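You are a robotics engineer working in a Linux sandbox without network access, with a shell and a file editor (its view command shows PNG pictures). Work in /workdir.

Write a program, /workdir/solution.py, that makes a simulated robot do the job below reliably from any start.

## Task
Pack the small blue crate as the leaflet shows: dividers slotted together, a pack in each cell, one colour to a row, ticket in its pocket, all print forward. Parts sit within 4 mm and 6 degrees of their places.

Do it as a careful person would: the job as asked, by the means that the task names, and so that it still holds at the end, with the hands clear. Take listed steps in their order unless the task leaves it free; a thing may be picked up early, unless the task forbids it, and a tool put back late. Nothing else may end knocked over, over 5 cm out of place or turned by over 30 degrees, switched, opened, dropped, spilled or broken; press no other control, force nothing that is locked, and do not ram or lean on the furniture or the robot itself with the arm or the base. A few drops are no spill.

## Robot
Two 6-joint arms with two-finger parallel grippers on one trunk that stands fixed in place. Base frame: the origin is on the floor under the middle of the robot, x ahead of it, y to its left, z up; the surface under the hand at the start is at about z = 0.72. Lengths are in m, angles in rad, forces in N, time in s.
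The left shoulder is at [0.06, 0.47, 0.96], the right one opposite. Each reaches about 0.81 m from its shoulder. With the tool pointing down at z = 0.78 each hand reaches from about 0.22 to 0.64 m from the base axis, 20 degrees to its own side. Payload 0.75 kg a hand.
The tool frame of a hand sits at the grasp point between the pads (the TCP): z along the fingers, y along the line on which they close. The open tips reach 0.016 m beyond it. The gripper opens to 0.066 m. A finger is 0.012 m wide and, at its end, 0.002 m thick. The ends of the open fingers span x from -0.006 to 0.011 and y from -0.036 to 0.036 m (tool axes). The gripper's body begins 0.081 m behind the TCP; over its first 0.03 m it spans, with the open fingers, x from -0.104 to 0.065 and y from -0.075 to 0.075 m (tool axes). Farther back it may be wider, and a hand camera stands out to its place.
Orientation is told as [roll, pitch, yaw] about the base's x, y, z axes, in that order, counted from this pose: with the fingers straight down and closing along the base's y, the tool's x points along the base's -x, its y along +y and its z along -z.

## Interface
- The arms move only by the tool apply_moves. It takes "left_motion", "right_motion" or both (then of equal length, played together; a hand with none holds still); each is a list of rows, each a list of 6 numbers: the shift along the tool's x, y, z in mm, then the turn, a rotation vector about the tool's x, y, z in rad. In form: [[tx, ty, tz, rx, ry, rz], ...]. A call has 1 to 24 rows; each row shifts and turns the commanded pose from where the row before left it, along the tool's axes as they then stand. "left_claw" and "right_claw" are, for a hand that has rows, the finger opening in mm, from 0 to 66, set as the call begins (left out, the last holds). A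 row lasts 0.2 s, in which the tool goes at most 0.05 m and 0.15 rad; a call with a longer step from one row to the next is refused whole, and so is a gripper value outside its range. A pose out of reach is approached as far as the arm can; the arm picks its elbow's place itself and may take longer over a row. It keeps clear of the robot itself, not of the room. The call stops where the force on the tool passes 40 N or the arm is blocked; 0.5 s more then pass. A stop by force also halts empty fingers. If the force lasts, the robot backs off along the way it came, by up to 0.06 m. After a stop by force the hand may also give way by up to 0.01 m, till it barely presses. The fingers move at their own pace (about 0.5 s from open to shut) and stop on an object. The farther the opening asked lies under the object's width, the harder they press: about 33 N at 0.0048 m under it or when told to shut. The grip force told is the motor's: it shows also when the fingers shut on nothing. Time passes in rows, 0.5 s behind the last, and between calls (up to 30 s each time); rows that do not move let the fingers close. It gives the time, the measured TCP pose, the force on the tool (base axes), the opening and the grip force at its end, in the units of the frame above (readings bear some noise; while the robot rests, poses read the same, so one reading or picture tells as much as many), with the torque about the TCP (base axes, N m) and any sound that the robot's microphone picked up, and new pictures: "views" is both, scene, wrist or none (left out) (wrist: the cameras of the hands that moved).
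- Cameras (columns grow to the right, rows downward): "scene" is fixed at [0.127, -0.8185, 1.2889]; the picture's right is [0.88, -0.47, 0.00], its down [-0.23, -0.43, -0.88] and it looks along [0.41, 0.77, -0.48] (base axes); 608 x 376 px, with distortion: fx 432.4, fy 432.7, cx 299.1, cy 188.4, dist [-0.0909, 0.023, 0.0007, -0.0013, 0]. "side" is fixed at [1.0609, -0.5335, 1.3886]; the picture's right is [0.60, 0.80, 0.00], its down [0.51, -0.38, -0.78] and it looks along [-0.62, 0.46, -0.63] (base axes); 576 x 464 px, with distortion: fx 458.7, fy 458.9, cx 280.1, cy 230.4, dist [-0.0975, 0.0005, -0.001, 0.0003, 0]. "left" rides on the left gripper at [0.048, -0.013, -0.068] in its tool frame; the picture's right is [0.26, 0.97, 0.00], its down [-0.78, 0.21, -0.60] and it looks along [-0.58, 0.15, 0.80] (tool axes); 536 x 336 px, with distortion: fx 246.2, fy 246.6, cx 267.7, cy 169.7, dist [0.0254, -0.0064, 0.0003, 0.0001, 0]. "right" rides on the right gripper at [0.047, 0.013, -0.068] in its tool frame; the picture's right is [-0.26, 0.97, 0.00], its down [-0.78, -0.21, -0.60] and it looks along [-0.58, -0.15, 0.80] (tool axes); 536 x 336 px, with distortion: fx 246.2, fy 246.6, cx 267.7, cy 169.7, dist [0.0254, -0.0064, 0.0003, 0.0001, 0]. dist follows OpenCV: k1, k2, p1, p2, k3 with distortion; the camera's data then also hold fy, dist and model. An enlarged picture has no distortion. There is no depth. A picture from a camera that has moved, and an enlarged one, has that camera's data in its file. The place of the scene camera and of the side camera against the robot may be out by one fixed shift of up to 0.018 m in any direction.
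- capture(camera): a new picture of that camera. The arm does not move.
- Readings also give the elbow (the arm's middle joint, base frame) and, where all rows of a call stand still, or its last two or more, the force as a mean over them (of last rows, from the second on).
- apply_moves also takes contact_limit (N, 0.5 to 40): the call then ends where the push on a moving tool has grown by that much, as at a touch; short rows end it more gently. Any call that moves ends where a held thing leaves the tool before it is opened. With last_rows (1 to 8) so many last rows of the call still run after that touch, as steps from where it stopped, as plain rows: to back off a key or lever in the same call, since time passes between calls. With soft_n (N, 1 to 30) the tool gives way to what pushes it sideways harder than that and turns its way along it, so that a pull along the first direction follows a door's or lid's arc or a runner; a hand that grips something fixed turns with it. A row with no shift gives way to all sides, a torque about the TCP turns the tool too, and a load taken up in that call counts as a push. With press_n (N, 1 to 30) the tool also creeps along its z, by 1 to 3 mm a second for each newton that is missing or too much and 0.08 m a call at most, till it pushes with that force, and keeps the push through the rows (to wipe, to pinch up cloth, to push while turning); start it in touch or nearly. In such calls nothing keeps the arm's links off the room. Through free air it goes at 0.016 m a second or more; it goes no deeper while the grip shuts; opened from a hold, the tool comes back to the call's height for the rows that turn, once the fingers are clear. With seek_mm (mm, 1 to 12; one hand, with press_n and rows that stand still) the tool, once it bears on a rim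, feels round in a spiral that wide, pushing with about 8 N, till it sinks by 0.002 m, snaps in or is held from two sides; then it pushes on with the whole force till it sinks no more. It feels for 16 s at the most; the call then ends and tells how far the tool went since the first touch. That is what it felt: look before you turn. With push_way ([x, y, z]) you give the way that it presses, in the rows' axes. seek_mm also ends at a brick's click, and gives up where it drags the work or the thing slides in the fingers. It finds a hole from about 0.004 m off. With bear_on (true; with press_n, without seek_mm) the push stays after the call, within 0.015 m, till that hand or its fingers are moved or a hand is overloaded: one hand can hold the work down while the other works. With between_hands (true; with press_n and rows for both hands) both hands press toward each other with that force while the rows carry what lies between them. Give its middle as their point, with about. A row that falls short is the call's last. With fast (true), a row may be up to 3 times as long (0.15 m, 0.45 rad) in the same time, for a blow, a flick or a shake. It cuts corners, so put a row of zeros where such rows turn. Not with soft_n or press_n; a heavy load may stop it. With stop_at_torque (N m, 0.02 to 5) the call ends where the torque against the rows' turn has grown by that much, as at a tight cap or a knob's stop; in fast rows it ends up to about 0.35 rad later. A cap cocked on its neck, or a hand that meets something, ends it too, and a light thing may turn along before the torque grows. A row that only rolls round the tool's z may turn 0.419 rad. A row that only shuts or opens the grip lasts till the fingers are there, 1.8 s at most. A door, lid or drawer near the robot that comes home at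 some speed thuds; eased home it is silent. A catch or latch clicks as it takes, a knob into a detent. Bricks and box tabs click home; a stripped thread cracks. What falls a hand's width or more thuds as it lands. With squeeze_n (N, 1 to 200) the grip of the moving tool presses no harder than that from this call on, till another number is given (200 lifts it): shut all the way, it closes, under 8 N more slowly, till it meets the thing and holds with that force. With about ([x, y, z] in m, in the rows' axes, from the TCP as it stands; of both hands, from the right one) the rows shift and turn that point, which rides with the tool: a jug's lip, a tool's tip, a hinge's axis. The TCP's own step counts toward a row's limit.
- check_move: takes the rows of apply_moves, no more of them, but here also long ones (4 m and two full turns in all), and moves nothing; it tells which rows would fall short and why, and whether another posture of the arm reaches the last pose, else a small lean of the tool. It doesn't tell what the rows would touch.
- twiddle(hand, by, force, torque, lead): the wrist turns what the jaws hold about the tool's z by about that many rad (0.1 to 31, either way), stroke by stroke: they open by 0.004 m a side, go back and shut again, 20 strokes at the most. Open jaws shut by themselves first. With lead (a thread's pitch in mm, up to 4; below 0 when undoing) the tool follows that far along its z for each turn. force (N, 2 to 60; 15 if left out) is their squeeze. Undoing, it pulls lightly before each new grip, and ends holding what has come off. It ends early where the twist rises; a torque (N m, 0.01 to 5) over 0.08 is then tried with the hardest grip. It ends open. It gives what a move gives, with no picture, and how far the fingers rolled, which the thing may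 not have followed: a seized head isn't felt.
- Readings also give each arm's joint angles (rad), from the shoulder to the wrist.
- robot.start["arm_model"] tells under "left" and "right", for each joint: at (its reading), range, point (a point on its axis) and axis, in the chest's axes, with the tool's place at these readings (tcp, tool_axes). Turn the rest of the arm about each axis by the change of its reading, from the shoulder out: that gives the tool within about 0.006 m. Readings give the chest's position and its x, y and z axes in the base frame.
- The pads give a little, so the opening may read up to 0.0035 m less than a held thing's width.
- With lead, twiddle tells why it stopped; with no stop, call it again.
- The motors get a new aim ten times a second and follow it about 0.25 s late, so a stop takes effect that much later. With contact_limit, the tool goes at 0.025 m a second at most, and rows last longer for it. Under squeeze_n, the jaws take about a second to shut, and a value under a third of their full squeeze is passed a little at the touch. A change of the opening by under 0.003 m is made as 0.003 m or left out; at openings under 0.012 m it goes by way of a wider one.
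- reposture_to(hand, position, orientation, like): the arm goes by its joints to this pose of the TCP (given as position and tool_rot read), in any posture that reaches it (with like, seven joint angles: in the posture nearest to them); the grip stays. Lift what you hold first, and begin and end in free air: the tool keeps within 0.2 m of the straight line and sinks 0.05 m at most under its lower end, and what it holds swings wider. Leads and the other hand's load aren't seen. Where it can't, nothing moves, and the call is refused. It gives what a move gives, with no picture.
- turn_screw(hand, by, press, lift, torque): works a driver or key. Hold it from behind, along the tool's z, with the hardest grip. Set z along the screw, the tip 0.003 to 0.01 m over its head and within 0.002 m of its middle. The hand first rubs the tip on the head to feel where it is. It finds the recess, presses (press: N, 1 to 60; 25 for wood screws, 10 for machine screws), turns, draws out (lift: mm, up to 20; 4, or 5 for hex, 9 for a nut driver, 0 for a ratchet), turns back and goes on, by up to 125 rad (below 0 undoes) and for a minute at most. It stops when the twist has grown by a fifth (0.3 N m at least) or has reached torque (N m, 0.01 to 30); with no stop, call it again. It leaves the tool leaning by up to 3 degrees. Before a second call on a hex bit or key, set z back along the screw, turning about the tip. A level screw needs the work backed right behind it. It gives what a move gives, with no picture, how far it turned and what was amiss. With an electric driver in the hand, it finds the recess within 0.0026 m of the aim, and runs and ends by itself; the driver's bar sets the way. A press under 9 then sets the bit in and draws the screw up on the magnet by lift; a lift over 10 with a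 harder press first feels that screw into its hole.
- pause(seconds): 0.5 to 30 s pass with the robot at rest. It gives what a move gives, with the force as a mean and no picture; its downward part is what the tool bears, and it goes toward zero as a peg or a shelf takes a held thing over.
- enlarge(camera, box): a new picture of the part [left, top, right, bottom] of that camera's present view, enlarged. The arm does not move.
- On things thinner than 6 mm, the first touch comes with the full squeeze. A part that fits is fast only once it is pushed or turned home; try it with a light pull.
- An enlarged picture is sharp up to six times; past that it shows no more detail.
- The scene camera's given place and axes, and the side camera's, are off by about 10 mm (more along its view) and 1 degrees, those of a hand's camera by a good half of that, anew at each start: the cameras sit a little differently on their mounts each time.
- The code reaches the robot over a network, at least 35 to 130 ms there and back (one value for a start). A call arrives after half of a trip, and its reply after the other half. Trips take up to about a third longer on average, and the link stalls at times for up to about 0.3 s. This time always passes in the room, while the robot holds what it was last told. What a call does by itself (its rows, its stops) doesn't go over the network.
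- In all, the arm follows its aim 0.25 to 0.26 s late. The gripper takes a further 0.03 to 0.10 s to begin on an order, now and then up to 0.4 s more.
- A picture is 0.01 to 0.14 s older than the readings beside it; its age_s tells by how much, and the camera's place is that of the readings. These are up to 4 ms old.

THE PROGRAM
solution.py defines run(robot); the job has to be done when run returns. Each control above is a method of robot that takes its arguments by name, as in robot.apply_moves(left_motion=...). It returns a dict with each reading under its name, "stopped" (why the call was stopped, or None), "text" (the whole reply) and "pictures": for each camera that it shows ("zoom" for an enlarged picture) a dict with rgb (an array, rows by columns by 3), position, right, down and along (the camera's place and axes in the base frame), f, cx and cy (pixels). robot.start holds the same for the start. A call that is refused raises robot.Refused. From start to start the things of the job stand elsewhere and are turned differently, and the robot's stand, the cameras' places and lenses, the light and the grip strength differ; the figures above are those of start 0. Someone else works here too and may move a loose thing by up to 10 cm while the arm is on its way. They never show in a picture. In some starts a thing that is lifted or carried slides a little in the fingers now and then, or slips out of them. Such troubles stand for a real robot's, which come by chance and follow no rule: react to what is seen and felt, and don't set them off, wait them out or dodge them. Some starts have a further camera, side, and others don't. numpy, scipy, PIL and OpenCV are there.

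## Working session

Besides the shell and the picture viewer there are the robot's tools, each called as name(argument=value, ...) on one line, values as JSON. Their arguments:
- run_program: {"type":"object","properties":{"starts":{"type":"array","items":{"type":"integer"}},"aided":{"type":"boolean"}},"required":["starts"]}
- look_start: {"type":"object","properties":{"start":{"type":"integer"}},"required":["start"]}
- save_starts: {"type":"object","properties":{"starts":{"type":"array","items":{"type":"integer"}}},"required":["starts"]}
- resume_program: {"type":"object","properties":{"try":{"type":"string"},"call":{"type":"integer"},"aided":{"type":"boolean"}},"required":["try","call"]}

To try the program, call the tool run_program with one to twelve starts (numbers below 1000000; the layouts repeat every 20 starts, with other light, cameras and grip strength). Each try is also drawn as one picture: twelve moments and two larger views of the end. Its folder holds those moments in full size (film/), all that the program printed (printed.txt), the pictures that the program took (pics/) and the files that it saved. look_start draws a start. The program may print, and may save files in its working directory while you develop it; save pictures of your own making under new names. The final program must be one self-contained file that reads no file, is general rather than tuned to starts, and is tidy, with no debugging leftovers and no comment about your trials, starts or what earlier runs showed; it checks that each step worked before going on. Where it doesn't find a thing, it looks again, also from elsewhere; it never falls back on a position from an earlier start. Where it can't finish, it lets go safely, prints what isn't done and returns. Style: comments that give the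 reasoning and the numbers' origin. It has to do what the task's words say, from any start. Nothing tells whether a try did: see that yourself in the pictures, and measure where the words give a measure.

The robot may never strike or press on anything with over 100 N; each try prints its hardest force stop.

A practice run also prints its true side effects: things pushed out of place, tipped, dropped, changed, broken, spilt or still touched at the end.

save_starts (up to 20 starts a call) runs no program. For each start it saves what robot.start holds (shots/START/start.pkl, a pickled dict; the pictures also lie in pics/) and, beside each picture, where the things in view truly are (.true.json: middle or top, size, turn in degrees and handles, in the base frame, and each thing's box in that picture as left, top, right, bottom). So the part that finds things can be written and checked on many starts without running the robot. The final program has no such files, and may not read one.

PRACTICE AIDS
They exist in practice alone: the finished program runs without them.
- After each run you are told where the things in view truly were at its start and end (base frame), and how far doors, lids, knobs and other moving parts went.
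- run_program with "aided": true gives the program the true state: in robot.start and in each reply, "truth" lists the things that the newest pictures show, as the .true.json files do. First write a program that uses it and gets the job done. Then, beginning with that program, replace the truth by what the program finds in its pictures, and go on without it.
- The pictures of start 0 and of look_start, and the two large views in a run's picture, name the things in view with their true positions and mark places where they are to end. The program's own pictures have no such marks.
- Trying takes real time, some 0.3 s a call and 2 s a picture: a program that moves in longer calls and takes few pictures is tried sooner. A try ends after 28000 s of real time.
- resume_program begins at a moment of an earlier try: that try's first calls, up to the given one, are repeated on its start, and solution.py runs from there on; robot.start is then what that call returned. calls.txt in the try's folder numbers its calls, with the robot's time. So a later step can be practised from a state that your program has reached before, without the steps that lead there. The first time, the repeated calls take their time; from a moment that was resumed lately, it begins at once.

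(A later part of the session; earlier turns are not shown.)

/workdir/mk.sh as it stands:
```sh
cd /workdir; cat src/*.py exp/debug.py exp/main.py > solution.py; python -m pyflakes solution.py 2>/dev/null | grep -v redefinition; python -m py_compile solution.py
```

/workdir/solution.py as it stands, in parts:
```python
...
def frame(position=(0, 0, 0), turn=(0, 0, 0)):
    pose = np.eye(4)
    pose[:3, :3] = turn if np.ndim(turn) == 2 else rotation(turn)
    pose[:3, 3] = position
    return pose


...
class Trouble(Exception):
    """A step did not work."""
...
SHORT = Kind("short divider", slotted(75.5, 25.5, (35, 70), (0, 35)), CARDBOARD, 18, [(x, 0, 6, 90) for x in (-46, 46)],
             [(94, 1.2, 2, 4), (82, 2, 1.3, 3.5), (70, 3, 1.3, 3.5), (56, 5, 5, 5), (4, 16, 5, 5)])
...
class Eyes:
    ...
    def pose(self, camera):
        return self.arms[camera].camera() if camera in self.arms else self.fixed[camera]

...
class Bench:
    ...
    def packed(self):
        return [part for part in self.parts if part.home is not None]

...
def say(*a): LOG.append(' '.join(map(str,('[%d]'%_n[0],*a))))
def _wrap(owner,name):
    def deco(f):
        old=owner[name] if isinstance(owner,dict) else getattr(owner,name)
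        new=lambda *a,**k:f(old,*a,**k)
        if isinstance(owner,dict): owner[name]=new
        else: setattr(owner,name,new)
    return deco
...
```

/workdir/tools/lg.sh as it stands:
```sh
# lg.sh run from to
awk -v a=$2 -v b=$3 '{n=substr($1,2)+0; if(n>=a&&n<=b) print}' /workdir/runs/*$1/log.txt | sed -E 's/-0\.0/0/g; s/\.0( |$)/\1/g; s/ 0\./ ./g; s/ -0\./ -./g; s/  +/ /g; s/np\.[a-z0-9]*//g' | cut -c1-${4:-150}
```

```bash
cd /workdir; cat src/70_plan.py src/80_hands.py
```

```text
# ---------------------------------------------------------------------------
# Planning: the shoulders are far apart, so what a hand reaches decides the way
# ---------------------------------------------------------------------------

# A grip is the tool's pose in the frame of what it holds; a place is a pose in the crate's frame.
Leg = collections.namedtuple("Leg", "arm grip place")
Route = collections.namedtuple("Route", "cost part home legs")

HOVER = TABLE + 0.098       # a part's foot at this height clears the crate's rim by 10 mm,
CARRY = TABLE + 0.165       # and at this one the packs by 23 mm
PINCH = 0.01                # the pads bear about this far beyond the TCP

# Costs weigh risks; a grip that leans by 28 degrees counts 1. These are for standing a pack down for a new grip,
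# for sliding the crate, and for a part that can't get home without a further slide.
RELAY, SLIDE, STUCK = 5, 15, 30

# The next pack's header lies in the plane between the fingers, so there they are sampled more finely.
HAND_POINTS = np.r_[HAND.edges[HAND.edges[:, 2] > -0.126, :3], np.unique(fingers(3).edges[:, :3] * [1, 0, 1], axis=0)]


def pinch_at(place, tilt, shift=0):
    """The tool pinching an upright sheet at a place, leaning and shifted along the sheet toward its own x."""
    return place @ DOWN @ frame([shift, 0, 0], [0, -tilt * DEG, 0]) @ frame([0, 0, -PINCH])


# The crate is slid by its rim, pinched between the grooves and beside the pocket.
RIM_GRIPS = np.array([pinch_at(upright(x, y, 0.072, yaw + flip), tilt)
                      for flip in (0, np.pi) for tilt in range(-36, 37, 18) for side in BOTH
                      for x, y, yaw in ((side * 0.142, 0, np.pi / 2), (0, 0.0805, 0),
                                        (-0.075, side * 0.0805, 0), (0.075, side * 0.0805, 0))])


@functools.cache
def grips_of(kind):
    """The ways to hold a part by its top, and their costs.

    Upright, central and deep is surest. Leaning and shifting gain reach, and a shallow bite leaves room to lean.
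    """
    ways = [(flip, tilt, shift, bite) for flip in (0, np.pi) for tilt in range(-48, 49, 12)
            for shift in {0, 0.022 * np.sign(tilt)} for bite in {kind.bite, kind.bite if kind.is_pack else 0.01}]
    return (np.array([pinch_at(upright(0, 0, kind.height - bite, flip), tilt, shift) for flip, tilt, shift, bite in ways]),
            np.array([(tilt / 28) ** 2 + 0.6 * bool(shift) + (bite < kind.bite) for _, tilt, shift, bite in ways]))


def tool_costs(arm, tools, reserve, solids=()):
    """The cost of tool poses: it rises near a joint's end, and is infinite within the reserve or in a collision."""
    room = arm.room(tools)
    usable = room > reserve
    if solids:
        usable[usable] = ~touches(apply_each(tools[usable], HAND_POINTS), solids, 2 * MM).any(1)
    return np.where(usable, (np.maximum(0.4 - room, 0) / 0.18) ** 2, np.inf)


def grip_costs(arm, kind, poses, reserve, solids=()):
    """For each of these poses of a part, the cost of lifting it off or setting it down there with each grip."""
    grips, costs = grips_of(kind)
    hovering = poses.copy()
    hovering[..., 2, 3] = HOVER
    return costs + np.maximum(tool_costs(arm, poses[..., None, :, :] @ grips, reserve, solids),
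                              tool_costs(arm, hovering[..., None, :, :] @ grips, reserve))


def aloft(arm, pose, grip):
    """The tool's pose that carries a part high over this place, leaning toward the shoulder as far as reach needs."""
    foot = frame([*pose[:2, 3], CARRY])
    axis = unit(np.cross([0, 0, 1], arm.shoulder - foot[:3, 3]))
    tools = np.array([foot @ frame(turn=axis * lean * DEG) @ frame(turn=pose[:3, :3]) @ grip for lean in range(15)])
    return tools[np.minimum(arm.room(tools), 0.12).argmax()]


class Planner:
    """Chooses the next part, the hands and grips that take it home, and a place for the crate that allows it."""

    def __init__(self, bench, arms):
        self.bench, self.arms = bench, list(arms.values())
        self.spots = self.shared_spots()

    def shared_spots(self):
        """Poses of a pack on the table that both hands reach, and each hand's grip costs there."""
        poses = np.array([upright(x, y, TABLE, yaw * DEG) for x in MAP_X[::2] for y in MAP_Y[::2]
                          if max(np.linalg.norm(arm.shoulder[:2] - [x, y]) for arm in self.arms) < 0.75
                          for yaw in range(0, 360, 20)])
        costs = {arm: grip_costs(arm, RED, poses, 0.14) for arm in self.arms}
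        shared = np.all([np.isfinite(cost).any(1) for cost in costs.values()], 0)
        return poses[shared], {arm: cost[shared] for arm, cost in costs.items()}

    def routes(self, part, home, reserve):
        """The ways to take a part home: in one hand or, for a pack, by standing it on the table for a new grip."""
        bench, kind = self.bench, part.kind
        grips, solids = grips_of(kind)[0], bench.solids(part)
        first = {arm: grip_costs(arm, kind, part.pose, reserve, solids) for arm in self.arms}
        for arm, place in itertools.product(self.arms, kind.ways_round(home)):
            costs = first[arm] + grip_costs(arm, kind, bench.crate @ place, reserve, solids)
            yield Route(costs.min(), part, home, [Leg(arm, grips[costs.argmin()], place)])
        if not kind.is_pack:
            return
        last = {arm: grip_costs(arm, kind, bench.crate @ home, reserve, solids) for arm in self.arms}
        spots, there = self.spots
        footprints = apply_each(spots, np.array([[x, y, 0.02] for x in np.linspace(-0.048, 0.048, 5)
                                                 for y in (-0.03, 0, 0.03)]))
        things = [(CRATE_HULL, bench.crate)] + solids
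        free = np.flatnonzero(bench.is_bare(footprints).all(1))
        free = free[~touches(footprints[free], things, 0.003).any(1)]
        crowding = 4 * touches(footprints[free], things, 0.015).mean(1)
        for giver, taker in itertools.product(self.arms, repeat=2) if len(free) else ():
            # Collisions take long to check, so only the spots that are best for reach get that far.
            rough = crowding + (first[giver] + there[giver][free]).min(1) + (there[taker][free] + last[taker]).min(1)
            some = np.argsort(rough)[:30]
            if np.isfinite(rough.min()):
                poses = spots[free[some]]
                down = first[giver] + grip_costs(giver, kind, poses, 0.14, solids)
                up = grip_costs(taker, kind, poses, 0.14, solids) + last[taker]
                costs = RELAY + crowding[some] + down.min(1) + up.min(1)
                best = costs.argmin()
                legs = [Leg(giver, grips[down[best].argmin()], inverse(bench.crate) @ poses[best]),
                        Leg(taker, grips[up[best].argmin()], home)]
                yield Route(costs[best], part, home, legs)

    def next_route(self, kind, reserve):
        """The cheapest way to fill the kind's vacant place that is hardest to reach, or None.

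        A part that stands in the crate but off its place comes first.
        """
        bench = self.bench
        astray = [part for part in bench.loose(kind) if bench.holds(part.pose)][:1]
        home = bench.nearest_home(*astray) if astray else max(bench.vacant(kind), key=lambda home: min(
            np.linalg.norm((bench.crate @ home)[:3, 3] - arm.shoulder) for arm in self.arms))
        routes = [route for part in astray or bench.loose(kind) for route in self.routes(part, home, reserve)]
        return min((route for route in routes if np.isfinite(route.cost)), key=lambda route: route.cost, default=None)

    def total_cost(self, crate):
        """What all remaining routes would cost with the crate in this pose; infinite if there is no first one."""
        trial, total = copy.copy(self), 0
        trial.bench = bench = copy.copy(self.bench)
        bench.parts = [copy.copy(part) for part in bench.parts]
        bench.set_crate(crate)
        for kind in KINDS:
            while bench.loose(kind) and (route := trial.next_route(kind, 0.1)):
                route.part.pose, route.part.home = crate @ route.home, route.home
                total += route.cost
            if bench.loose(kind):
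                total += STUCK * len(bench.loose(kind)) if len(bench.packed()) > len(self.bench.packed()) else np.inf
        return total

    def rough_costs(self, crates):
        """The same for many poses at once, by reach alone."""
        bench, total = self.bench, np.zeros(len(crates))
        for kind in filter(bench.loose, KINDS):
            firsts = [np.min([grip_costs(arm, kind, part.pose, 0.1, bench.solids(part)) for part in bench.loose(kind)], 0)
                      for arm in self.arms]
            for home in bench.vacant(kind):
                clear = ~touches(apply_each(home @ grips_of(kind)[0], HAND_POINTS), [(CRATE_WALLS, np.eye(4))], 0).any(1)
                costs = [np.minimum(first, RELAY if kind.is_pack else STUCK) + grip_costs(arm, kind, crates @ end, 0.1)
                         for arm, first in zip(self.arms, firsts) for end in kind.ways_round(home)]
                total += np.array(costs)[..., clear].min((0, 2), initial=STUCK)
        return total

    def crate_paths(self):
        """The slides that keep the crate on bare table, each as three poses on the way, and their costs."""
        start = self.bench.crate
        steps = np.array(list(itertools.product(np.arange(-14, 7) * 0.012, np.arange(-10, 11) * 0.012,
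                                                np.arange(-6, 7) * 8 * DEG)))
        paths = np.array([[upright(*start[:2, 3] + share * step[:2], TABLE, yaw_of(start) + share * step[2])
                           for share in (0.33, 0.67, 1)] for step in steps])
        rim = CRATE_HULL.edges[CRATE_HULL.edges[:, 2] > 0.085, :3]
        outlines = apply_each(paths, rim[::3] * [1.03, 1.08, 0.5])
        loose = self.bench.part_solids(*self.bench.packed())
        clear = (self.bench.is_bare(outlines) & ~touches(outlines, loose, 0.005)).all((1, 2))
        return paths[clear], SLIDE + np.linalg.norm(steps[clear] * [60, 60, 9], axis=1)

    def rim_grip(self, path):
        """The hand and grip that can slide the crate along this path, or None."""
        bench = self.bench
        # A pull whose line passes near the crate's middle twists the pinch least.
        pull = unit(apply(inverse(bench.crate), path[-1, :3, 3]))
        twisting = 20 * abs(np.cross(RIM_GRIPS[:, :3, 3], pull)[:, 2]) + 6 * (1 + RIM_GRIPS[:, 2, 2])
        tools = np.array([raised(bench.crate, 0.06), *path, raised(path[-1], 0.06)])[:, None] @ RIM_GRIPS
        costs = {arm: twisting + tool_costs(arm, tools, 0.1).max(0)
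                 + tool_costs(arm, bench.crate @ RIM_GRIPS, 0.1, bench.part_solids())
                 + tool_costs(arm, path[-1] @ RIM_GRIPS, 0.1, bench.part_solids(*bench.packed())) for arm in self.arms}
        arm = min(costs, key=lambda arm: costs[arm].min())
        leg = Leg(arm, RIM_GRIPS[costs[arm].argmin()], inverse(bench.crate) @ path[-1])
        return leg if np.isfinite(costs[arm].min()) else None

    def crate_slide(self):
        """The slide of the crate that makes the rest of the job cheapest, or None where none pays."""
        best, least = None, self.total_cost(self.bench.crate)
        paths, costs = self.crate_paths()
        rough = costs + self.rough_costs(paths[:, -1])
        promising = np.argsort(rough)[:np.count_nonzero(rough < least)]
        # The first few are nearly alike, so the closer look skips more and more of them.
        for k in promising[np.unique(np.geomspace(1, len(promising), 16).astype(int)) - 1] if len(promising) else ():
            leg = self.rim_grip(paths[k])
            if leg and rough[k] < least and (cost := costs[k] + self.total_cost(paths[k, -1])) < least:
                best, least = leg, cost
        return best


# ---------------------------------------------------------------------------
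# Handling: every move toward a thing is steered by a fresh measurement
# ---------------------------------------------------------------------------

BACKED_OFF = frame([0.018, 0, -0.06])   # from here a hand's camera sees what lies before its fingers
DRAWN_BACK = frame([0, 0, -0.035])      # and here the fingertips are just clear of what they held


class Hand:
    """An arm at work, while the other one stands off and watches.

    Of the part that it holds it knows the grip that was meant, the grip as last seen, and where it was taken from.
    """

    def __init__(self, bench, arm):
        self.bench, self.eyes, self.arm = bench, bench.eyes, arm
        self.other, = (other for other in self.eyes.arms.values() if other is not arm)
        self.part = self.meant = self.grip = self.origin = None

    def holds(self):
        # Shut on the thinnest part, the fingers read a good millimetre.
        return self.part is not None and self.arm.opening() > 0.5 * MM

    def has_entered(self):
        """Whether the part's foot is below all ledges of the crate, where its grooves, cell or pocket guide it."""
        pose = self.arm.tool() @ inverse(self.grip)
        return self.bench.holds(pose) and apply(pose, self.part.kind.foot)[:, 2].max() < TABLE + 0.061

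    def make_room(self, start, goal, elsewhere=False):
        """Send the other hand off to its side, to where it sees a sheet at the goal least edge-on."""
        other, target, merits, poses = self.other, apply(self.bench.crate, [0, 0, 0.18]), [], []
        aside = max(0.45, *(other.outward * np.array([start[1, 3], goal[1, 3], target[1]]) + [0.42, 0.42, 0.5]))
        for ahead in (0.36, 0.42, 0.3, 0.48, 0.54):
            eye = np.array([ahead, other.outward * aside, 1.1])
            poses.append(other.looking(eye, target, np.arctan2(*(target - eye)[1::-1])))
            merits.append(2 * is_aloft(other, poses[-1]) + min(abs(unit(eye - goal[:3, 3]) @ goal[:3, 1]), 0.4)
                          + (elsewhere and abs(ahead - other.camera()[0, 3]) > 0.09))
        other.travel(poses[np.argmax(merits)])
        other.set_fingers(66)

    def views_of(self, part):
        """Pictures of a part and the crate from all cameras, each placed anew by the crate in its picture."""
        bench = self.bench
        points = np.r_[apply(bench.crate, CRATE.corners), apply(part.pose, part.kind.shape.corners)]
        views = [self.eyes.look(self.arm.side)]
        views += [self.eyes.look(camera, points) for camera in (self.other.side, *self.eyes.fixed)]
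        if not bench.track_crate(views):
            raise Missing("the crate has been moved")
        return views

    def measure_standing(self, part):
        views = self.views_of(part) if self.bench.holds(part.pose) else [self.eyes.look(self.arm.side)]
        for doubt in (3, 6):
            found = fit_standing(views, part.kind, part.pose, self.bench.solids(part), doubt)
            say('   stands', _sh(inverse(part.pose) @ found.pose), '%.2f %.2f/%d' % (found.share, found.least_share, found.count))
            if found.share > 0.4 and found.count > 11:
                part.pose = found.pose
                return
        raise Missing(f"a {part.kind.name} is not where it was")

    def note_grip(self, tool):
        """The pads keep a part square between them, so it can only have slid and turned in their plane."""
        slip = untwist(inverse(tool) @ self.part.pose @ self.meant) * [1, 0, 1, 0, 1, 0]
        self.grip = self.meant @ inverse(twist(slip))

    def measure_held(self):
        arm, part = self.arm, self.part
        if not self.holds():
            raise Missing(f"a {part.kind.name} is not in the fingers")
        part.pose = arm.tool() @ inverse(self.grip)
        views = self.views_of(part)
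        tool = views[0].pose @ inverse(arm.camera()) @ arm.tool()
        found = fit_held(views, part.kind, tool @ inverse(self.grip), apply(self.grip, [0, 0, PINCH]),
                         self.bench.solids(part))
        self.note = '%.2f %.2f/%d ' % (found.share, found.least_share, found.count) + ' '.join(v.note for v in views)
        if found.share < 0.4 or found.count < 15:
            raise Trouble(f"a {part.kind.name} can't be made out in the fingers {self.note}")
        part.pose = found.pose
        self.note_grip(tool)

    def take(self, part, grip):
        arm = self.arm
        arm.set_fingers(26)
        arm.travel(aloft(arm, part.pose, grip))
        arm.slide(part.pose @ grip @ BACKED_OFF)
        self.measure_standing(part)
        arm.slide(part.pose @ grip @ DRAWN_BACK, part.pose @ grip)
        arm.settle(part.pose, grip, apply(grip, [0, 0, PINCH]), np.array([2, 1.2, 2.5]) * MM)
        arm.set_fingers(0)
        self.part, self.meant = part, grip
        self.note_grip(arm.tool())
        self.origin = arm.tool() @ inverse(self.grip)
        if not self.holds():
            raise Missing(f"the fingers missed a {part.kind.name}")

    def lift(self):
        arm, grip = self.arm, self.grip
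        pose = arm.tool() @ inverse(grip)
        clear = raised(pose, max(HOVER - apply(pose, self.part.kind.foot)[:, 2].min(), 0))
        arm.slide(clear @ grip, aloft(arm, upright(*pose[:3, 3], yaw_of(pose)), grip))

    def bring(self, place, stages):
        """Carry the part to a place, given in the crate's frame, and lower it there."""
        self.lift()
        self.arm.travel(aloft(self.arm, self.bench.crate @ place, self.grip))
        self.lower(place, stages, 0)

    def lower(self, place, stages, stage):
        """Lower the part by stages. It goes on only where it is seen to be in line, and back where it has caught."""
        arm, bench, kind = self.arm, self.bench, self.part.kind
        self.measure_held()
        say('   aloft grip', _sh(inverse(self.meant) @ self.grip), self.note)
        neighbours = np.array([point for other in bench.packed() for point in apply(other.pose, other.kind.shape.edges[:, :3])])
        for _ in range(len(stages) + 12):
            height, play = np.split(np.multiply(stages[stage], MM), [1])
            goal, grip = raised(place, height[0] - place[2, 3]), inverse(self.part.pose) @ arm.tool()
            # A part that has slid can bring the fingers down on its neighbour, or wedge them in a slot; it is let go sooner.
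            while touches(neighbours.reshape(-1, 3), [(fingers(3), bench.crate @ goal @ grip)], 0).any():
                goal = raised(goal, MM)
            tool = bench.crate @ goal @ grip
            if arm.room(tool) < -0.05:
                raise Trouble(f"a {kind.name} has slid so that its place is out of reach")
            arm.slide(raised(tool, max(arm.tool()[2, 3] - tool[2, 3] - 0.02, 0)), tool, row=CREEP if stage else SLOW)
            arm.settle(bench.crate @ goal, grip, kind.foot, 0.8 * play)
            self.measure_held()
            miss = apply(inverse(bench.crate @ goal) @ self.part.pose, kind.foot) - kind.foot
            say('   stage', stage, _sh(inverse(self.bench.crate @ goal) @ self.part.pose), '| grip', _sh(inverse(self.meant) @ self.grip), self.note, 'room %.2f' % arm.room(tool))
            if miss[:, 2].max() > play[2] + MM:
                stage = max(stage - 1, 0)
            elif (miss < play).all() and (-miss < play)[:, :2].all():
                if stage == len(stages) - 1:
                    return
                stage += 1
        raise Trouble(f"a {kind.name} does not go in")

    def let_go(self, place):
        """Release the part, which sinks the last millimetres to its place, and see how it stands."""
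        arm, part = self.arm, self.part
        arm.set_fingers(24 if part.kind.is_pack else 14)
        self.part, part.pose = None, raised(part.pose, TABLE + place[2, 3] - part.pose[2, 3])
        arm.slide(arm.tool() @ DRAWN_BACK, arm.tool() @ BACKED_OFF)
        arm.set_fingers(26)
        self.measure_standing(part)
        arm.slide(aloft(arm, part.pose, self.meant), row=FAST)

    def put_back(self, origin):
        """Stand the part where it was taken from. The same readings mean the same place, so this needs no camera."""
        arm, grip = self.arm, self.grip
        self.lift()
        arm.travel(aloft(arm, origin, grip))
        for aside in (0, 2 * MM, -2 * MM, 0):
            pose = origin @ frame([0, aside, 0])
            arm.slide(raised(pose, 0.03) @ grip)
            arm.settle(raised(pose, 0.03), grip, self.part.kind.foot, np.array([3, 1, 4]) * MM)
            arm.slide(pose @ grip, row=CREEP)
            say('   put back', _sh(inverse(pose @ grip) @ arm.tool()))
            # A card that misses its slot stays 20 mm high, on top of the stand.
            if (arm.tool() @ inverse(grip))[2, 3] < pose[2, 3] + 8 * MM:
                break
        self.part.pose = origin

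    def set_down(self):
        """Lower the part straight down until it stands on something, which shows as the hand staying behind."""
        arm, start = self.arm, self.arm.tool()
        with contextlib.suppress(Stopped):
            for depth in np.arange(0, (start @ inverse(self.grip))[2, 3] - TABLE, 5 * MM):
                arm.slide(raised(start, -depth), row=CREEP)
                if arm.tool()[2, 3] > start[2, 3] - depth + 4 * MM:
                    break
        self.part.pose = arm.tool() @ inverse(self.grip)

    def withdraw(self):
        """After any trouble: let go of what is held, and rise clear of everything. Putting back is tried only once."""
        arm, origin, self.origin = self.arm, self.origin, None
        if self.holds() and (origin is None or self.has_entered()):
            self.set_down()
        elif self.holds():
            self.put_back(origin)
        arm.set_fingers(max(arm.opening() / MM, 20))
        self.part = None
        if arm.tool()[2, 3] < 0.94:
            clear = arm.tool() @ DRAWN_BACK
            arm.slide(clear, raised(clear, 0.975 - clear[2, 3]))

    def slide_crate(self, grip, place):
        arm, bench = self.arm, self.bench
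        goal, cameras = bench.crate @ place, (*self.eyes.arms, *self.eyes.fixed)
        self.make_room(bench.crate @ grip, goal @ grip)
        arm.set_fingers(30)
        arm.travel(aloft(arm, bench.crate, grip))
        arm.slide(raised(bench.crate, 0.06) @ grip)
        if not bench.track_crate([self.eyes.look(camera) for camera in cameras]):
            raise Missing("the crate has been moved")
        arm.slide(raised(bench.crate, 0.04) @ grip, bench.crate @ grip)
        arm.set_fingers(0)
        if arm.opening() < 4 * MM:      # on the rim they read over 6 mm
            raise Missing("the fingers missed the crate's rim")
        arm.slide(goal @ grip, row=CREEP)
        bench.set_crate(arm.tool() @ inverse(grip))
        arm.slide(arm.tool())       # takes the pull off, so that the hand doesn't spring when it opens
        arm.set_fingers(30)
        arm.slide(raised(bench.crate, 0.06) @ grip, aloft(arm, bench.crate, grip))
        bench.track_crate([self.eyes.look(camera) for camera in cameras])
```

```bash
cd /workdir; cat src/90_job.py exp/debug.py exp/main.py exp/inject.py; cat tools/ed.py
```

```text
# ---------------------------------------------------------------------------
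# The job
# ---------------------------------------------------------------------------

MOST_SETBACKS = 8
MOST_STEPS = 40     # there are 14 parts; the rest is for corrections


class Job:
    def __init__(self, robot):
        link = Link(robot)
        self.arms = {side: Arm(link, side) for side in ("right", "left")}
        self.eyes = Eyes(link, self.arms)
        self.bench = Bench(self.eyes)
        self.hands = {arm: Hand(self.bench, arm) for arm in self.arms.values()}
        self.planner, self.steps = None, 0

    def clear_hands(self):
        for hand in self.hands.values():
            hand.withdraw()

    def take_stock(self):
        bench = self.bench
        if bench.crate is None:
            bench.crate, bench.earlier = self.eyes.calibrate(bench.random)
            self.planner = Planner(bench, self.arms)
        if any(bench.holds(part.pose) for part in bench.parts):
            bench.inspect()
        if bench.unfinished():
            bench.survey()

    def carry(self, part, leg, stages):
        bench, hand, place = self.bench, self.hands[leg.arm], leg.place
        say(part.kind.name, leg.arm.side, 'from', _sh(part.pose), 'to', _sh(place), 'grip', _sh(leg.grip))
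        hand.make_room(part.pose, bench.crate @ place)
        hand.take(part, leg.grip)
        try:
            if abs(apply(part.pose, part.kind.foot) - apply(bench.crate @ place, part.kind.foot)).max() < 0.012:
                hand.lower(place, stages, len(stages) - 1)
            else:
                hand.bring(place, stages)
        except Trouble as trouble:
            # Still held and its home still in reach: try once more from the top, watched from another side.
            say('TROUBLE', trouble)
            goal = bench.crate @ place
            in_reach = bench.holds(goal) and leg.arm.room(raised(goal, 0.09) @ hand.grip) > 0.05
            if not (hand.holds() and in_reach) or hand.has_entered():
                raise
            hand.make_room(part.pose, goal, elsewhere=True)
            hand.bring(place, stages)
        hand.let_go(place)

    def step(self):
        """Take the next step of the leaflet, or set a part right."""
        bench, kind = self.bench, self.bench.unfinished()[0]
        if not bench.loose(kind):
            raise Missing(f"no {kind.name} is left standing")
        self.steps += 1
        route = self.planner.next_route(kind, 0.07)
        slide = None if route and bench.packed() else self.planner.crate_slide()
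        if slide:
            say('shift', slide.arm.side, _sh(bench.crate), '->', _sh(bench.crate @ slide.place), _sh(slide.grip))
            self.hands[slide.arm].slide_crate(slide.grip, slide.place)
            say('   now', _sh(bench.crate))
        elif route:
            for leg in route.legs:
                self.carry(route.part, leg, kind.stages if leg is route.legs[-1] else [(2, 4, 4, 3)])
            route.part.tries += 1
            bench.judge(route.part)
            if not bench.vacant(kind):
                bench.inspect()
        else:
            raise Trouble(f"no hand can take a {kind.name} to its place")

    def pack(self):
        """After any setback the hands are cleared and everything is looked at anew."""
        for _ in range(MOST_SETBACKS):
            try:
                self.clear_hands()
                self.take_stock()
                while self.bench.unfinished() and self.steps < MOST_STEPS:
                    self.step()
                return
            except Trouble as trouble:
                print(f"Setback: {trouble}.")

    def stand_down(self):
        try:
            self.clear_hands()
            for arm in self.arms.values():
                self.eyes.park(arm)
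        except Trouble as trouble:
            print(f"The hands may not be clear: {trouble}.")
        left = [f"{len(self.bench.vacant(kind))} x {kind.name}" for kind in self.bench.unfinished()]
        print(f"Not done. Not in place: {', '.join(left)}." if left else "The crate is packed.")


def run(robot):
    job = Job(robot)
    try:
        job.pack()
    finally:
        job.stand_down()

import pickle, time, traceback
DBG=dict(calls=[],fits=[],views={},ev=[]); _n=[0]
def _sh(M): v=untwist(M); return ' '.join('%.1f'%x for x in np.r_[v[:3]*1000,np.degrees(v[3:])])
def _name(s):
    for k,v in globals().items():
        if v is s: return k
        if getattr(v,'shape',None) is s: return k+'.shape'
        if getattr(v,'pinched',None) is s: return k+'.pinched'
        if getattr(v,'solid',None) is s: return k+'.solid'
LOG=[]
def say(*a): LOG.append(' '.join(map(str,('[%d]'%_n[0],*a))))
def _wrap(owner,name):
    def deco(f):
        old=owner[name] if isinstance(owner,dict) else getattr(owner,name)
        new=lambda *a,**k:f(old,*a,**k)
        if isinstance(owner,dict): owner[name]=new
        else: setattr(owner,name,new)
    return deco
@_wrap(Link,'call')
def _(old,s,name,**k):
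    r=old(s,name,**k); _n[0]+=1
    DBG['calls'].append((_n[0],name,k,{a:b for a,b in r.items() if a!='pictures'}))
    if r.get('stopped'): say('STOPPED',r['stopped'])
    for l in r['text'].split('\n'):
        if 'sound' in l or 'heard' in l: say('SOUND',l)
    return r
@_wrap(View,'__init__')
def _(old,s,camera,picture,pose):
    old(s,camera,picture,pose); s.n=_n[0]; s.key=(0,camera)
@_wrap(Eyes,'look')
def _(old,s,camera,*a,**k):
    v=old(s,camera,*a,**k); v.key=(_n[0],'zoom' if DBG['calls'][-1][1]=='enlarge' else camera); DBG['views'][v.key]=(camera,v.pose.copy(),{h:a.tool() for h,a in s.arms.items()}); return v
@_wrap(globals(),'fit')
def _(old,views,shape,pose,spread,reaches,others=()):
    F=old(views,shape,pose,spread,reaches,others)
    DBG['fits'].append(dict(n=_n[0],views=[(v.key,v.camera,v.pose.copy(),[],v.spread) for v in views],shape=_name(shape),pose=pose,spread=spread,reaches=reaches,others=[(_name(s),p) for s,p in others],out=F.pose,share=F.share,count=F.count))
    return F
def dump(): pickle.dump(DBG,open('dbg.pkl','wb'))
@_wrap(Link,'__init__')
def _(old,s,robot):
    old(s,robot); DBG['start']={a:b for a,b in robot.start.items() if a!='pictures'}; DBG['cams']=list(robot.start['pictures'])

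def state_of(J):
    B=J.bench
    return dict(n=_n[0],t=J.eyes.link.readings['time_s'],crate=B.crate,parts=[(KINDS.index(p.kind),p.pose,None if p.home is None else [h is p.home for h in p.kind.homes].index(True)) for p in B.parts],bare=B.bare,stands=[p for s,p in B.stands],fixed=dict(J.eyes.fixed),arms={h:(a.errors.copy(),a.lead_errors.copy(),a.command.copy(),a.mount.copy()) for h,a in J.arms.items()})
DBG['states']=[]
@_wrap(Job,'step')
def _(old,s):
    DBG['states'].append(state_of(s)); return old(s)
_print=print
def print(*a): say('PRINT',*a)
_run=run
def run(robot):
    try: _run(robot)
    except Exception: say(traceback.format_exc()); _print(traceback.format_exc().split('\n')[-2])
    finally:
        dump(); open('log.txt','w').write('\n'.join(LOG)); _print('\n'.join(l[:130] for l in LOG if any(w in l for w in('STOPPED','SOUND','PRINT','TROUBLE'))))
MOST_SETBACKS=14
_F=dict(done=set())
def _once(k):
    if k in _F['done']: return False
    _F['done'].add(k); say('TROUBLE INJECT',k); return True
@_wrap(Hand,'lower')
def _(old,s,place,stages,stage):
    k=s.part.kind; n=len(s.bench.packed())
    if len(stages)>1 and n in (0,3,8,13) and (_once(('back',n)) or _once(('back2',n))):
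        old(s,place,stages[:2],0); raise Trouble('injected')
    return old(s,place,stages,stage)
@_wrap(Hand,'take')
def _(old,s,part,grip):
    B=s.bench; n=len(B.packed())
    if n==4 and _once('tray'):
        for p in B.parts:
            if p.kind.is_pack: p.pose=frame([-.03,.04,0])@p.pose
    old(s,part,grip)
    if n in (2,11) and _once(('crate',n)): B.set_crate(frame([-.04,-.05 if n==2 else .06,0])@B.crate@frame(turn=[0,0,.25]))
    if n in (6,) and _once(('slip',n)):
        s.arm.slide(raised(s.arm.tool(),.025)); s.arm.set_fingers(12); s.arm.slide(raised(s.arm.tool(),.02)); s.arm.set_fingers(0)
def sub(f,*pairs):
    f=f if '/' in f else __import__('glob').glob(f'/workdir/src/{f}*')[0]; s=open(f).read()
    for a,b in zip(pairs[::2],pairs[1::2]):
        assert s.count(a)==1,(s.count(a),a); s=s.replace(a,b)
    open(f,'w').write(s)
def between(f,a,b,new):
    f=f if '/' in f else __import__('glob').glob(f'/workdir/src/{f}*')[0]; s=open(f).read()
    assert s.count(a)==1,(s.count(a),a); i=s.index(a); j=s.index(b,i+1) if b else len(s)
    open(f,'w').write(s[:i]+new+s[j:])
```

```bash
cd /workdir; cat > exp/inject2.py <<'EOF'
MOST_SETBACKS=14
_F=dict(done=set())
def _once(k):
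    if k in _F['done']: return False
    _F['done'].add(k); say('TROUBLE INJECT',k); return True
@_wrap(Hand,'lower')
def _(old,s,place,stages,stage):
    k=s.part.kind; n=len(s.bench.packed())
    if len(stages)>1 and n in (1,3,5,13) and _once(('entered',n)):
        old(s,place,stages[:-1],0); raise Trouble('injected')
    return old(s,place,stages,stage)
@_wrap(Hand,'measure_standing')
def _(old,s,part):
    old(s,part)
    if part.kind is SHORT and len(s.bench.packed())==2 and _once('offcentre'): part.pose=part.pose@frame([.021,0,0])
EOF
sh mk.sh; cat exp/inject2.py >> solution.py; python -m py_compile solution.py; cat tools/y9.py
```

```text
from lib import *
seen=set(); rng=np.random.default_rng(1)
for d in sorted(glob.glob('/workdir/runs/01[578]_*'))[::-1]:
    R=Run(d.split('/')[-1]); lay=R.start%20
    if lay in seen or lay not in eval(sys.argv[1]): continue
    seen.add(lay); S=R.D['states'][0]; P=planner_of(R,S); B=P.bench; parts0=B.parts; out=[]; t=time.time()
    for a in range(15,360,40):
        B.parts=[copy.copy(p) for p in parts0]; B.bare=S['bare']; rim=CRATE_HULL.edges[CRATE_HULL.edges[:,2]>.085,:3]
        for r in (.1,.08,.06,.04):
            C=frame([r*np.cos(a*DEG),r*np.sin(a*DEG),0])@S['crate']
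            if B.is_bare(apply(C,rim*[.93,.88,.5])).all() and not touches(apply(C,rim*[1,1,.5]),B.part_solids(),.002).any(): break
        else: continue
        B.bare=S['bare']|touches(np.array([[x,y,TABLE] for x in MAP_X for y in MAP_Y]),[(CRATE_HULL,C)],.012).reshape(len(MAP_X),-1)
        B.crate=C; sl=0; rel=0
        while B.unfinished() and sl<8:
            route=P.next_route(B.unfinished()[0],.07); slide=None if route and B.packed() else P.crate_slide()
            if slide: B.set_crate(B.crate@twist(untwist(slide.place)*.96)@frame([*rng.normal(0,.002,2),0])); sl+=1
            elif route: route.part.pose,route.part.home=B.crate@route.home,route.home; rel+=len(route.legs)-1
            else: break
        out.append('%d/%d:%ds%dr%s'%(a,r*100,sl,rel,' STUCK@%d'%len(B.packed()) if B.unfinished() else ''))
    print(lay,sh(S['crate'])[[0,1,5]].round(),' '.join(out),'%.0fs'%(time.time()-t),flush=True)
```

run_program(starts=[212,203])

```text
start 212: the program ran to its end; ended at 1602 s after 923 calls; force stops 0; side effects: none; picture: runs/019_start212/film.png
truly, at the start (base frame, m): small crate middle [0.348, -0.026, 0.764], turned -174.0 degrees; long divider middle [0.365, -0.272, 0.765], turned 10.0 degrees; short divider middle [0.378, -0.351, 0.765], turned 10.0 degrees; long divider middle [0.371, -0.312, 0.765], turned 10.0 degrees; short divider middle [0.384, -0.39, 0.765], turned 10.0 degrees; order ticket middle [0.391, -0.431, 0.766], turned 10.0 degrees; garlic pack middle [0.336, 0.302, 0.794], turned -76.0 degrees; garlic pack middle [0.439, 0.22, 0.794], turned -74.0 degrees; garlic pack middle [0.232, 0.384, 0.794], turned -77.0 degrees; salted pack middle [0.382, 0.426, 0.794], turned -71.0 degrees; salted pack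 middle [0.289, 0.178, 0.794], turned -73.0 degrees; salted pack middle [0.307, 0.405, 0.794], turned -74.0 degrees; chilli pack middle [0.26, 0.281, 0.794], turned -71.0 degrees; chilli pack middle [0.364, 0.199, 0.794], turned -77.0 degrees; chilli pack middle [0.411, 0.323, 0.794], turned -73.0 degrees; flavour tray middle [0.336, 0.302, 0.727], turned -74.0 degrees
truly, at the end (base frame, m): small crate middle [0.348, -0.027, 0.764], turned -174.0 degrees; long divider middle [0.351, -0.057, 0.761], turned -174.0 degrees; short divider middle [0.303, -0.036, 0.761], turned -84.0 degrees; long divider middle [0.346, -0.006, 0.761], turned -174.0 degrees; short divider middle [0.394, -0.027, 0.761], turned -84.0 degrees; order ticket middle [0.339, 0.054, 0.796], turned -174.0 degrees; garlic pack middle [0.445, -0.075, 0.794], turned -175.0 degrees; garlic pack middle [0.354, -0.082, 0.794], turned -174.0 degrees; garlic pack middle [0.264, -0.094, 0.794], turned -175.0 degrees; salted pack middle [0.257, -0.04, 0.794], turned -174.0 degrees; salted pack middle [0.348, -0.032, 0.794], turned -174.0 degrees; salted pack middle [0.44, -0.022, 0.794], turned -174.0 degrees; chilli pack middle [0.436, 0.029, 0.794], turned -174.0 degrees; chilli pack middle [0.343, 0.019, 0.794], turned -173.0 degrees; chilli pack middle [0.251, 0.01, 0.794], turned -174.0 degrees; divider stand middle [0.378, -0.353, 0.734], turned -80.0 degrees
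truly, parts that move: bench scale tare button slides from 0 (shut) to 2 (open) mm: -0 at the start, -0 to -0 on the way, -0 at the end; bench scale power button slides from 0 (shut) to 2 (open) mm: -0 at the start, -0 to -0 on the way, -0 at the end
[146] TROUBLE INJECT ('entered', 1)
[175] TROUBLE injected
[175] PRINT Setback: injected.
[230] TROUBLE INJECT offcentre
[279] TROUBLE INJECT ('entered', 3)
[304] TROUBLE injected
[304] PRINT Setback: injected.
[449] TROUBLE INJECT ('entered', 5)
[463] TROUBLE injected
[814] TROUBLE INJECT ('entered', 13)
[839] TROUBLE injected
[839] PRINT Setback: injected.
[923] PRINT The crate is packed.

start 203: the program ran to its end; ended at 1965 s after 1110 calls; force stops 0; side effects: long card on the floor; short card on the floor; picture: runs/019_start203/film.png
truly, at the start (base frame, m): small crate middle [0.553, 0.045, 0.764], turned -83.0 degrees; long divider middle [0.526, -0.178, 0.765], turned 5.0 degrees; short divider middle [0.532, -0.258, 0.765], turned 5.0 degrees; long divider middle [0.529, -0.218, 0.765], turned 5.0 degrees; short divider middle [0.536, -0.297, 0.765], turned 5.0 degrees; order ticket middle [0.539, -0.338, 0.766], turned 5.0 degrees; garlic pack middle [0.481, 0.4, 0.794], turned -73.0 degrees; garlic pack middle [0.588, 0.323, 0.794], turned -72.0 degrees; garlic pack middle [0.373, 0.477, 0.794], turned -75.0 degrees; salted pack middle [0.521, 0.526, 0.794], turned -69.0 degrees; salted pack middle [0.44, 0.274, 0.794], turned -70.0 degrees; salted pack middle [0.447, 0.502, 0.794], turned -72.0 degrees; chilli pack middle [0.407, 0.376, 0.794], turned -69.0 degrees; chilli pack middle [0.514, 0.299, 0.794], turned -75.0 degrees; chilli pack middle [0.555, 0.425, 0.794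], turned -70.0 degrees; flavour tray middle [0.481, 0.4, 0.727], turned -72.0 degrees
truly, at the end (base frame, m): small crate middle [0.444, -0.003, 0.764], turned -74.0 degrees; short divider middle [0.436, 0.043, 0.761], turned 16.0 degrees; long divider middle [0.424, -0.008, 0.761], turned 106.0 degrees; order ticket middle [0.365, -0.024, 0.796], turned -74.0 degrees; garlic pack middle [0.522, -0.076, 0.794], turned -74.0 degrees; garlic pack middle [0.472, 0.102, 0.794], turned -74.0 degrees; garlic pack middle [0.495, 0.012, 0.794], turned -75.0 degrees; salted pack middle [0.424, 0.086, 0.794], turned -74.0 degrees; salted pack middle [0.447, -0.001, 0.794], turned -74.0 degrees; salted pack middle [0.473, -0.09, 0.794], turned -74.0 degrees; chilli pack middle [0.399, -0.015, 0.794], turned -75.0 degrees; chilli pack middle [0.422, -0.104, 0.794], turned -74.0 degrees; chilli pack middle [0.374, 0.072, 0.794], turned -75.0 degrees; flavour tray middle [0.481, 0.4, 0.727], turned -72.0 degrees
truly, parts that move: bench scale tare button slides from 0 (shut) to 2 (open) mm: -0 at the start, -0 to -0 on the way, -0 at the end
[174] TROUBLE INJECT ('entered', 1)
[205] TROUBLE injected
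[205] PRINT Setback: injected.
[260] TROUBLE INJECT offcentre
[306] PRINT Setback: no hand can take a short divider to its place.
[347] SOUND heard: thud
[392] TROUBLE INJECT ('entered', 3)
[422] TROUBLE injected
[422] PRINT Setback: injected.
[546] TROUBLE INJECT ('entered', 5)
[562] TROUBLE injected
[562] PRINT Setback: injected.
[1003] TROUBLE INJECT ('entered', 13)
[1028] TROUBLE injected
[1028] PRINT Setback: injected.
[1110] PRINT The crate is packed.
```

```bash
cd /workdir/tools; sh lg.sh 019_start203 165 460 170
```

```text
[167] stands -.1 -2.8 -.2 0 .2 0 .68 .12/71
[174] TROUBLE INJECT ('entered', 1)
[178] aloft grip .8 0 1.8 0 .1 0 .73 .53/596 .69/326 .76/811 .81/1030 .72/994
[184] stage 0 -.8 -.1 -2.6 .1 .2 -.1 | grip 1.3 0 1.3 0 0 0 .79 .60/698 .76/314 .78/672 .78/773 .72/782 room .30
[189] stage 1 -1.1 -.4 -1.2 .1 .3 -.2 | grip 1 0 1.7 0 0 0 .79 .63/677 .80/312 .76/675 .79/784 .75/751 room .28
[195] stage 2 .8 0 2 -.1 -.1 0 | grip 1.3 0 1.7 0 0 0 .80 .63/672 .81/316 .77/666 .77/761 .76/775 room .27
[200] stage 3 -1 .1 -.3 -.1 .2 .1 | grip 1.1 0 1.6 0 0 0 .80 .64/605 .86/297 .77/693 .79/802 .77/774 room .26
[205] stage 4 -.8 -.3 1.2 .1 .1 .1 | grip 1.5 0 1.7 0 0 0 .75 .61/494 .86/278 .76/666 .78/818 .78/788 room .24
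[205] TROUBLE injected
[205] PRINT Setback: injected.
[231] inspected .88 .55/823 print 1.00
[231] judged long divider .06 [-0.4 .2 .2 -. . . ]
[231] inspected .85 .56/906 print 1.00
[231] judged long divider .17 [-0.3 .6 .2 -.1 . . ]
[248] print green pack -.44
[248] print green pack -.25
[248] print green pack -.63
[248] print yellow pack -.38
[248] print yellow pack -.29
[250] print yellow pack -.46
[252] print red pack -.54
[252] print red pack -.53
[252] print red pack -1.12
[255] print ticket .57
[255] short divider right from 539 -299.4 729.9 0 -.1 5 to 46 0 6 0 0 90 grip -2.1 0 61.8 179 0 18.8
[260] stands .4 -.4 -.1 0 .1 -.1 .82 .11/47
[260] TROUBLE INJECT offcentre
[270] aloft grip 21.3 0 3.5 0 .2 0 .78 .68/500 .73/509 .73/861 .82/934 .74/972
[277] stage 0 -.5 .3 -1 .2 .3 -.3 | grip 21.5 0 4 0 .1 0 .79 .71/497 .80/431 .70/649 .81/864 .76/842 room .02
[282] stage 1 .9 -.2 -.2 -.3 -.3 0 | grip 21.6 0 3.6 0 .2 0 .80 .73/497 .79/413 .71/625 .82/872 .74/813 room .05
[288] stage 2 -.6 -.1 -.7 -.1 -.2 -.3 | grip 21.3 0 4.1 0 .1 0 .82 .74/454 .80/406 .77/582 .80/862 .75/816 room .09
[293] stage 3 0 -.2 -1.3 -.2 0 .3 | grip 21.6 0 3.6 0 .1 0 .78 .69/370 .79/335 .76/596 .81/849 .76/809 room .10
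[298] stage 4 .3 -.6 -2.4 -.1 -.2 0 | grip 21.4 0 3.4 0 .1 0 .77 .57/268 .82/233 .75/625 .81/810 .75/818 room .08
[305] stands .4 3.8 -.2 .1 .1 .9 1.00 1.00/17
[306] judged short divider .51 [ 1.2 2. -.2 -. -. .4]
[306] PRINT Setback: no hand can take a short divider to its place.
[323] inspected .82 .44/702 print 1.00
[323] judged long divider .12 [-0.4 .4 .2 . . -.1]
[323] inspected .10 .04/41 print 1.00
[323] inspected .02 .02/1 print 1.00
[347] SOUND heard: thud
[363] print green pack -.64
[363] print green pack -1.16
[363] print green pack -1.64
[363] print yellow pack -.94
[363] print yellow pack -.66
[363] print yellow pack -.80
[363] print red pack -.80
[363] print red pack -1.43
[363] print red pack -1.14
[363] print ticket .28
[363] shift left 432.1 46.1 720 0 0 -82.3 -> 456.1 -1.9 720 0 0 -74.3 -142 0 82 127.3 -127.3 0
[381] now 455.8 -.3 720 0 0 -74.7
[381] short divider right from 536 -259.1 727.9 0 -.1 5.1 to -46 0 6 0 0 90 grip -4.1 0 61.1 176.1 0 37.4
[387] stands -.1 -3.3 -.1 0 .1 -.2 .79 .08/44
[392] TROUBLE INJECT ('entered', 3)
[396] aloft grip -1.4 0 1 0 .1 0 .81 .68/477 .77/588 .75/662 .78/672 .75/1040
[402] stage 0 .2 -.9 -1.2 -.2 0 .1 | grip -1.7 0 2 0 0 0 .84 .67/533 .84/365 .80/474 .77/619 .77/1058 room .23
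[411] stage 1 -1 .2 -2.6 .1 .2 0 | grip -1.3 0 1.3 0 .1 0 .83 .68/521 .85/299 .80/478 .76/615 .77/1071 room .22
[417] stage 2 .6 .4 .8 .1 -.2 .2 | grip -1.3 0 1.4 0 .1 0 .86 .66/499 .87/285 .81/482 .75/590 .77/1068 room .21
[422] stage 3 -.9 -.5 -.6 0 .1 .1 | grip -1.2 0 1.2 0 .1 0 .88 .67/393 .87/250 .79/513 .76/570 .77/1051 room .20
[422] TROUBLE injected
[422] PRINT Setback: injected.
[451] inspected .79 .38/722 print 1.00
[451] judged long divider .24 [ 3.3 -.5 .2 -. . . ]
[451] inspected .05 .02/13 print 1.00
[451] inspected .01 .01/2 print 1.00
[451] inspected .88 .46/450 print 1.00
[451] judged short divider .11 [ . .4 .2 -. -. . ]
```

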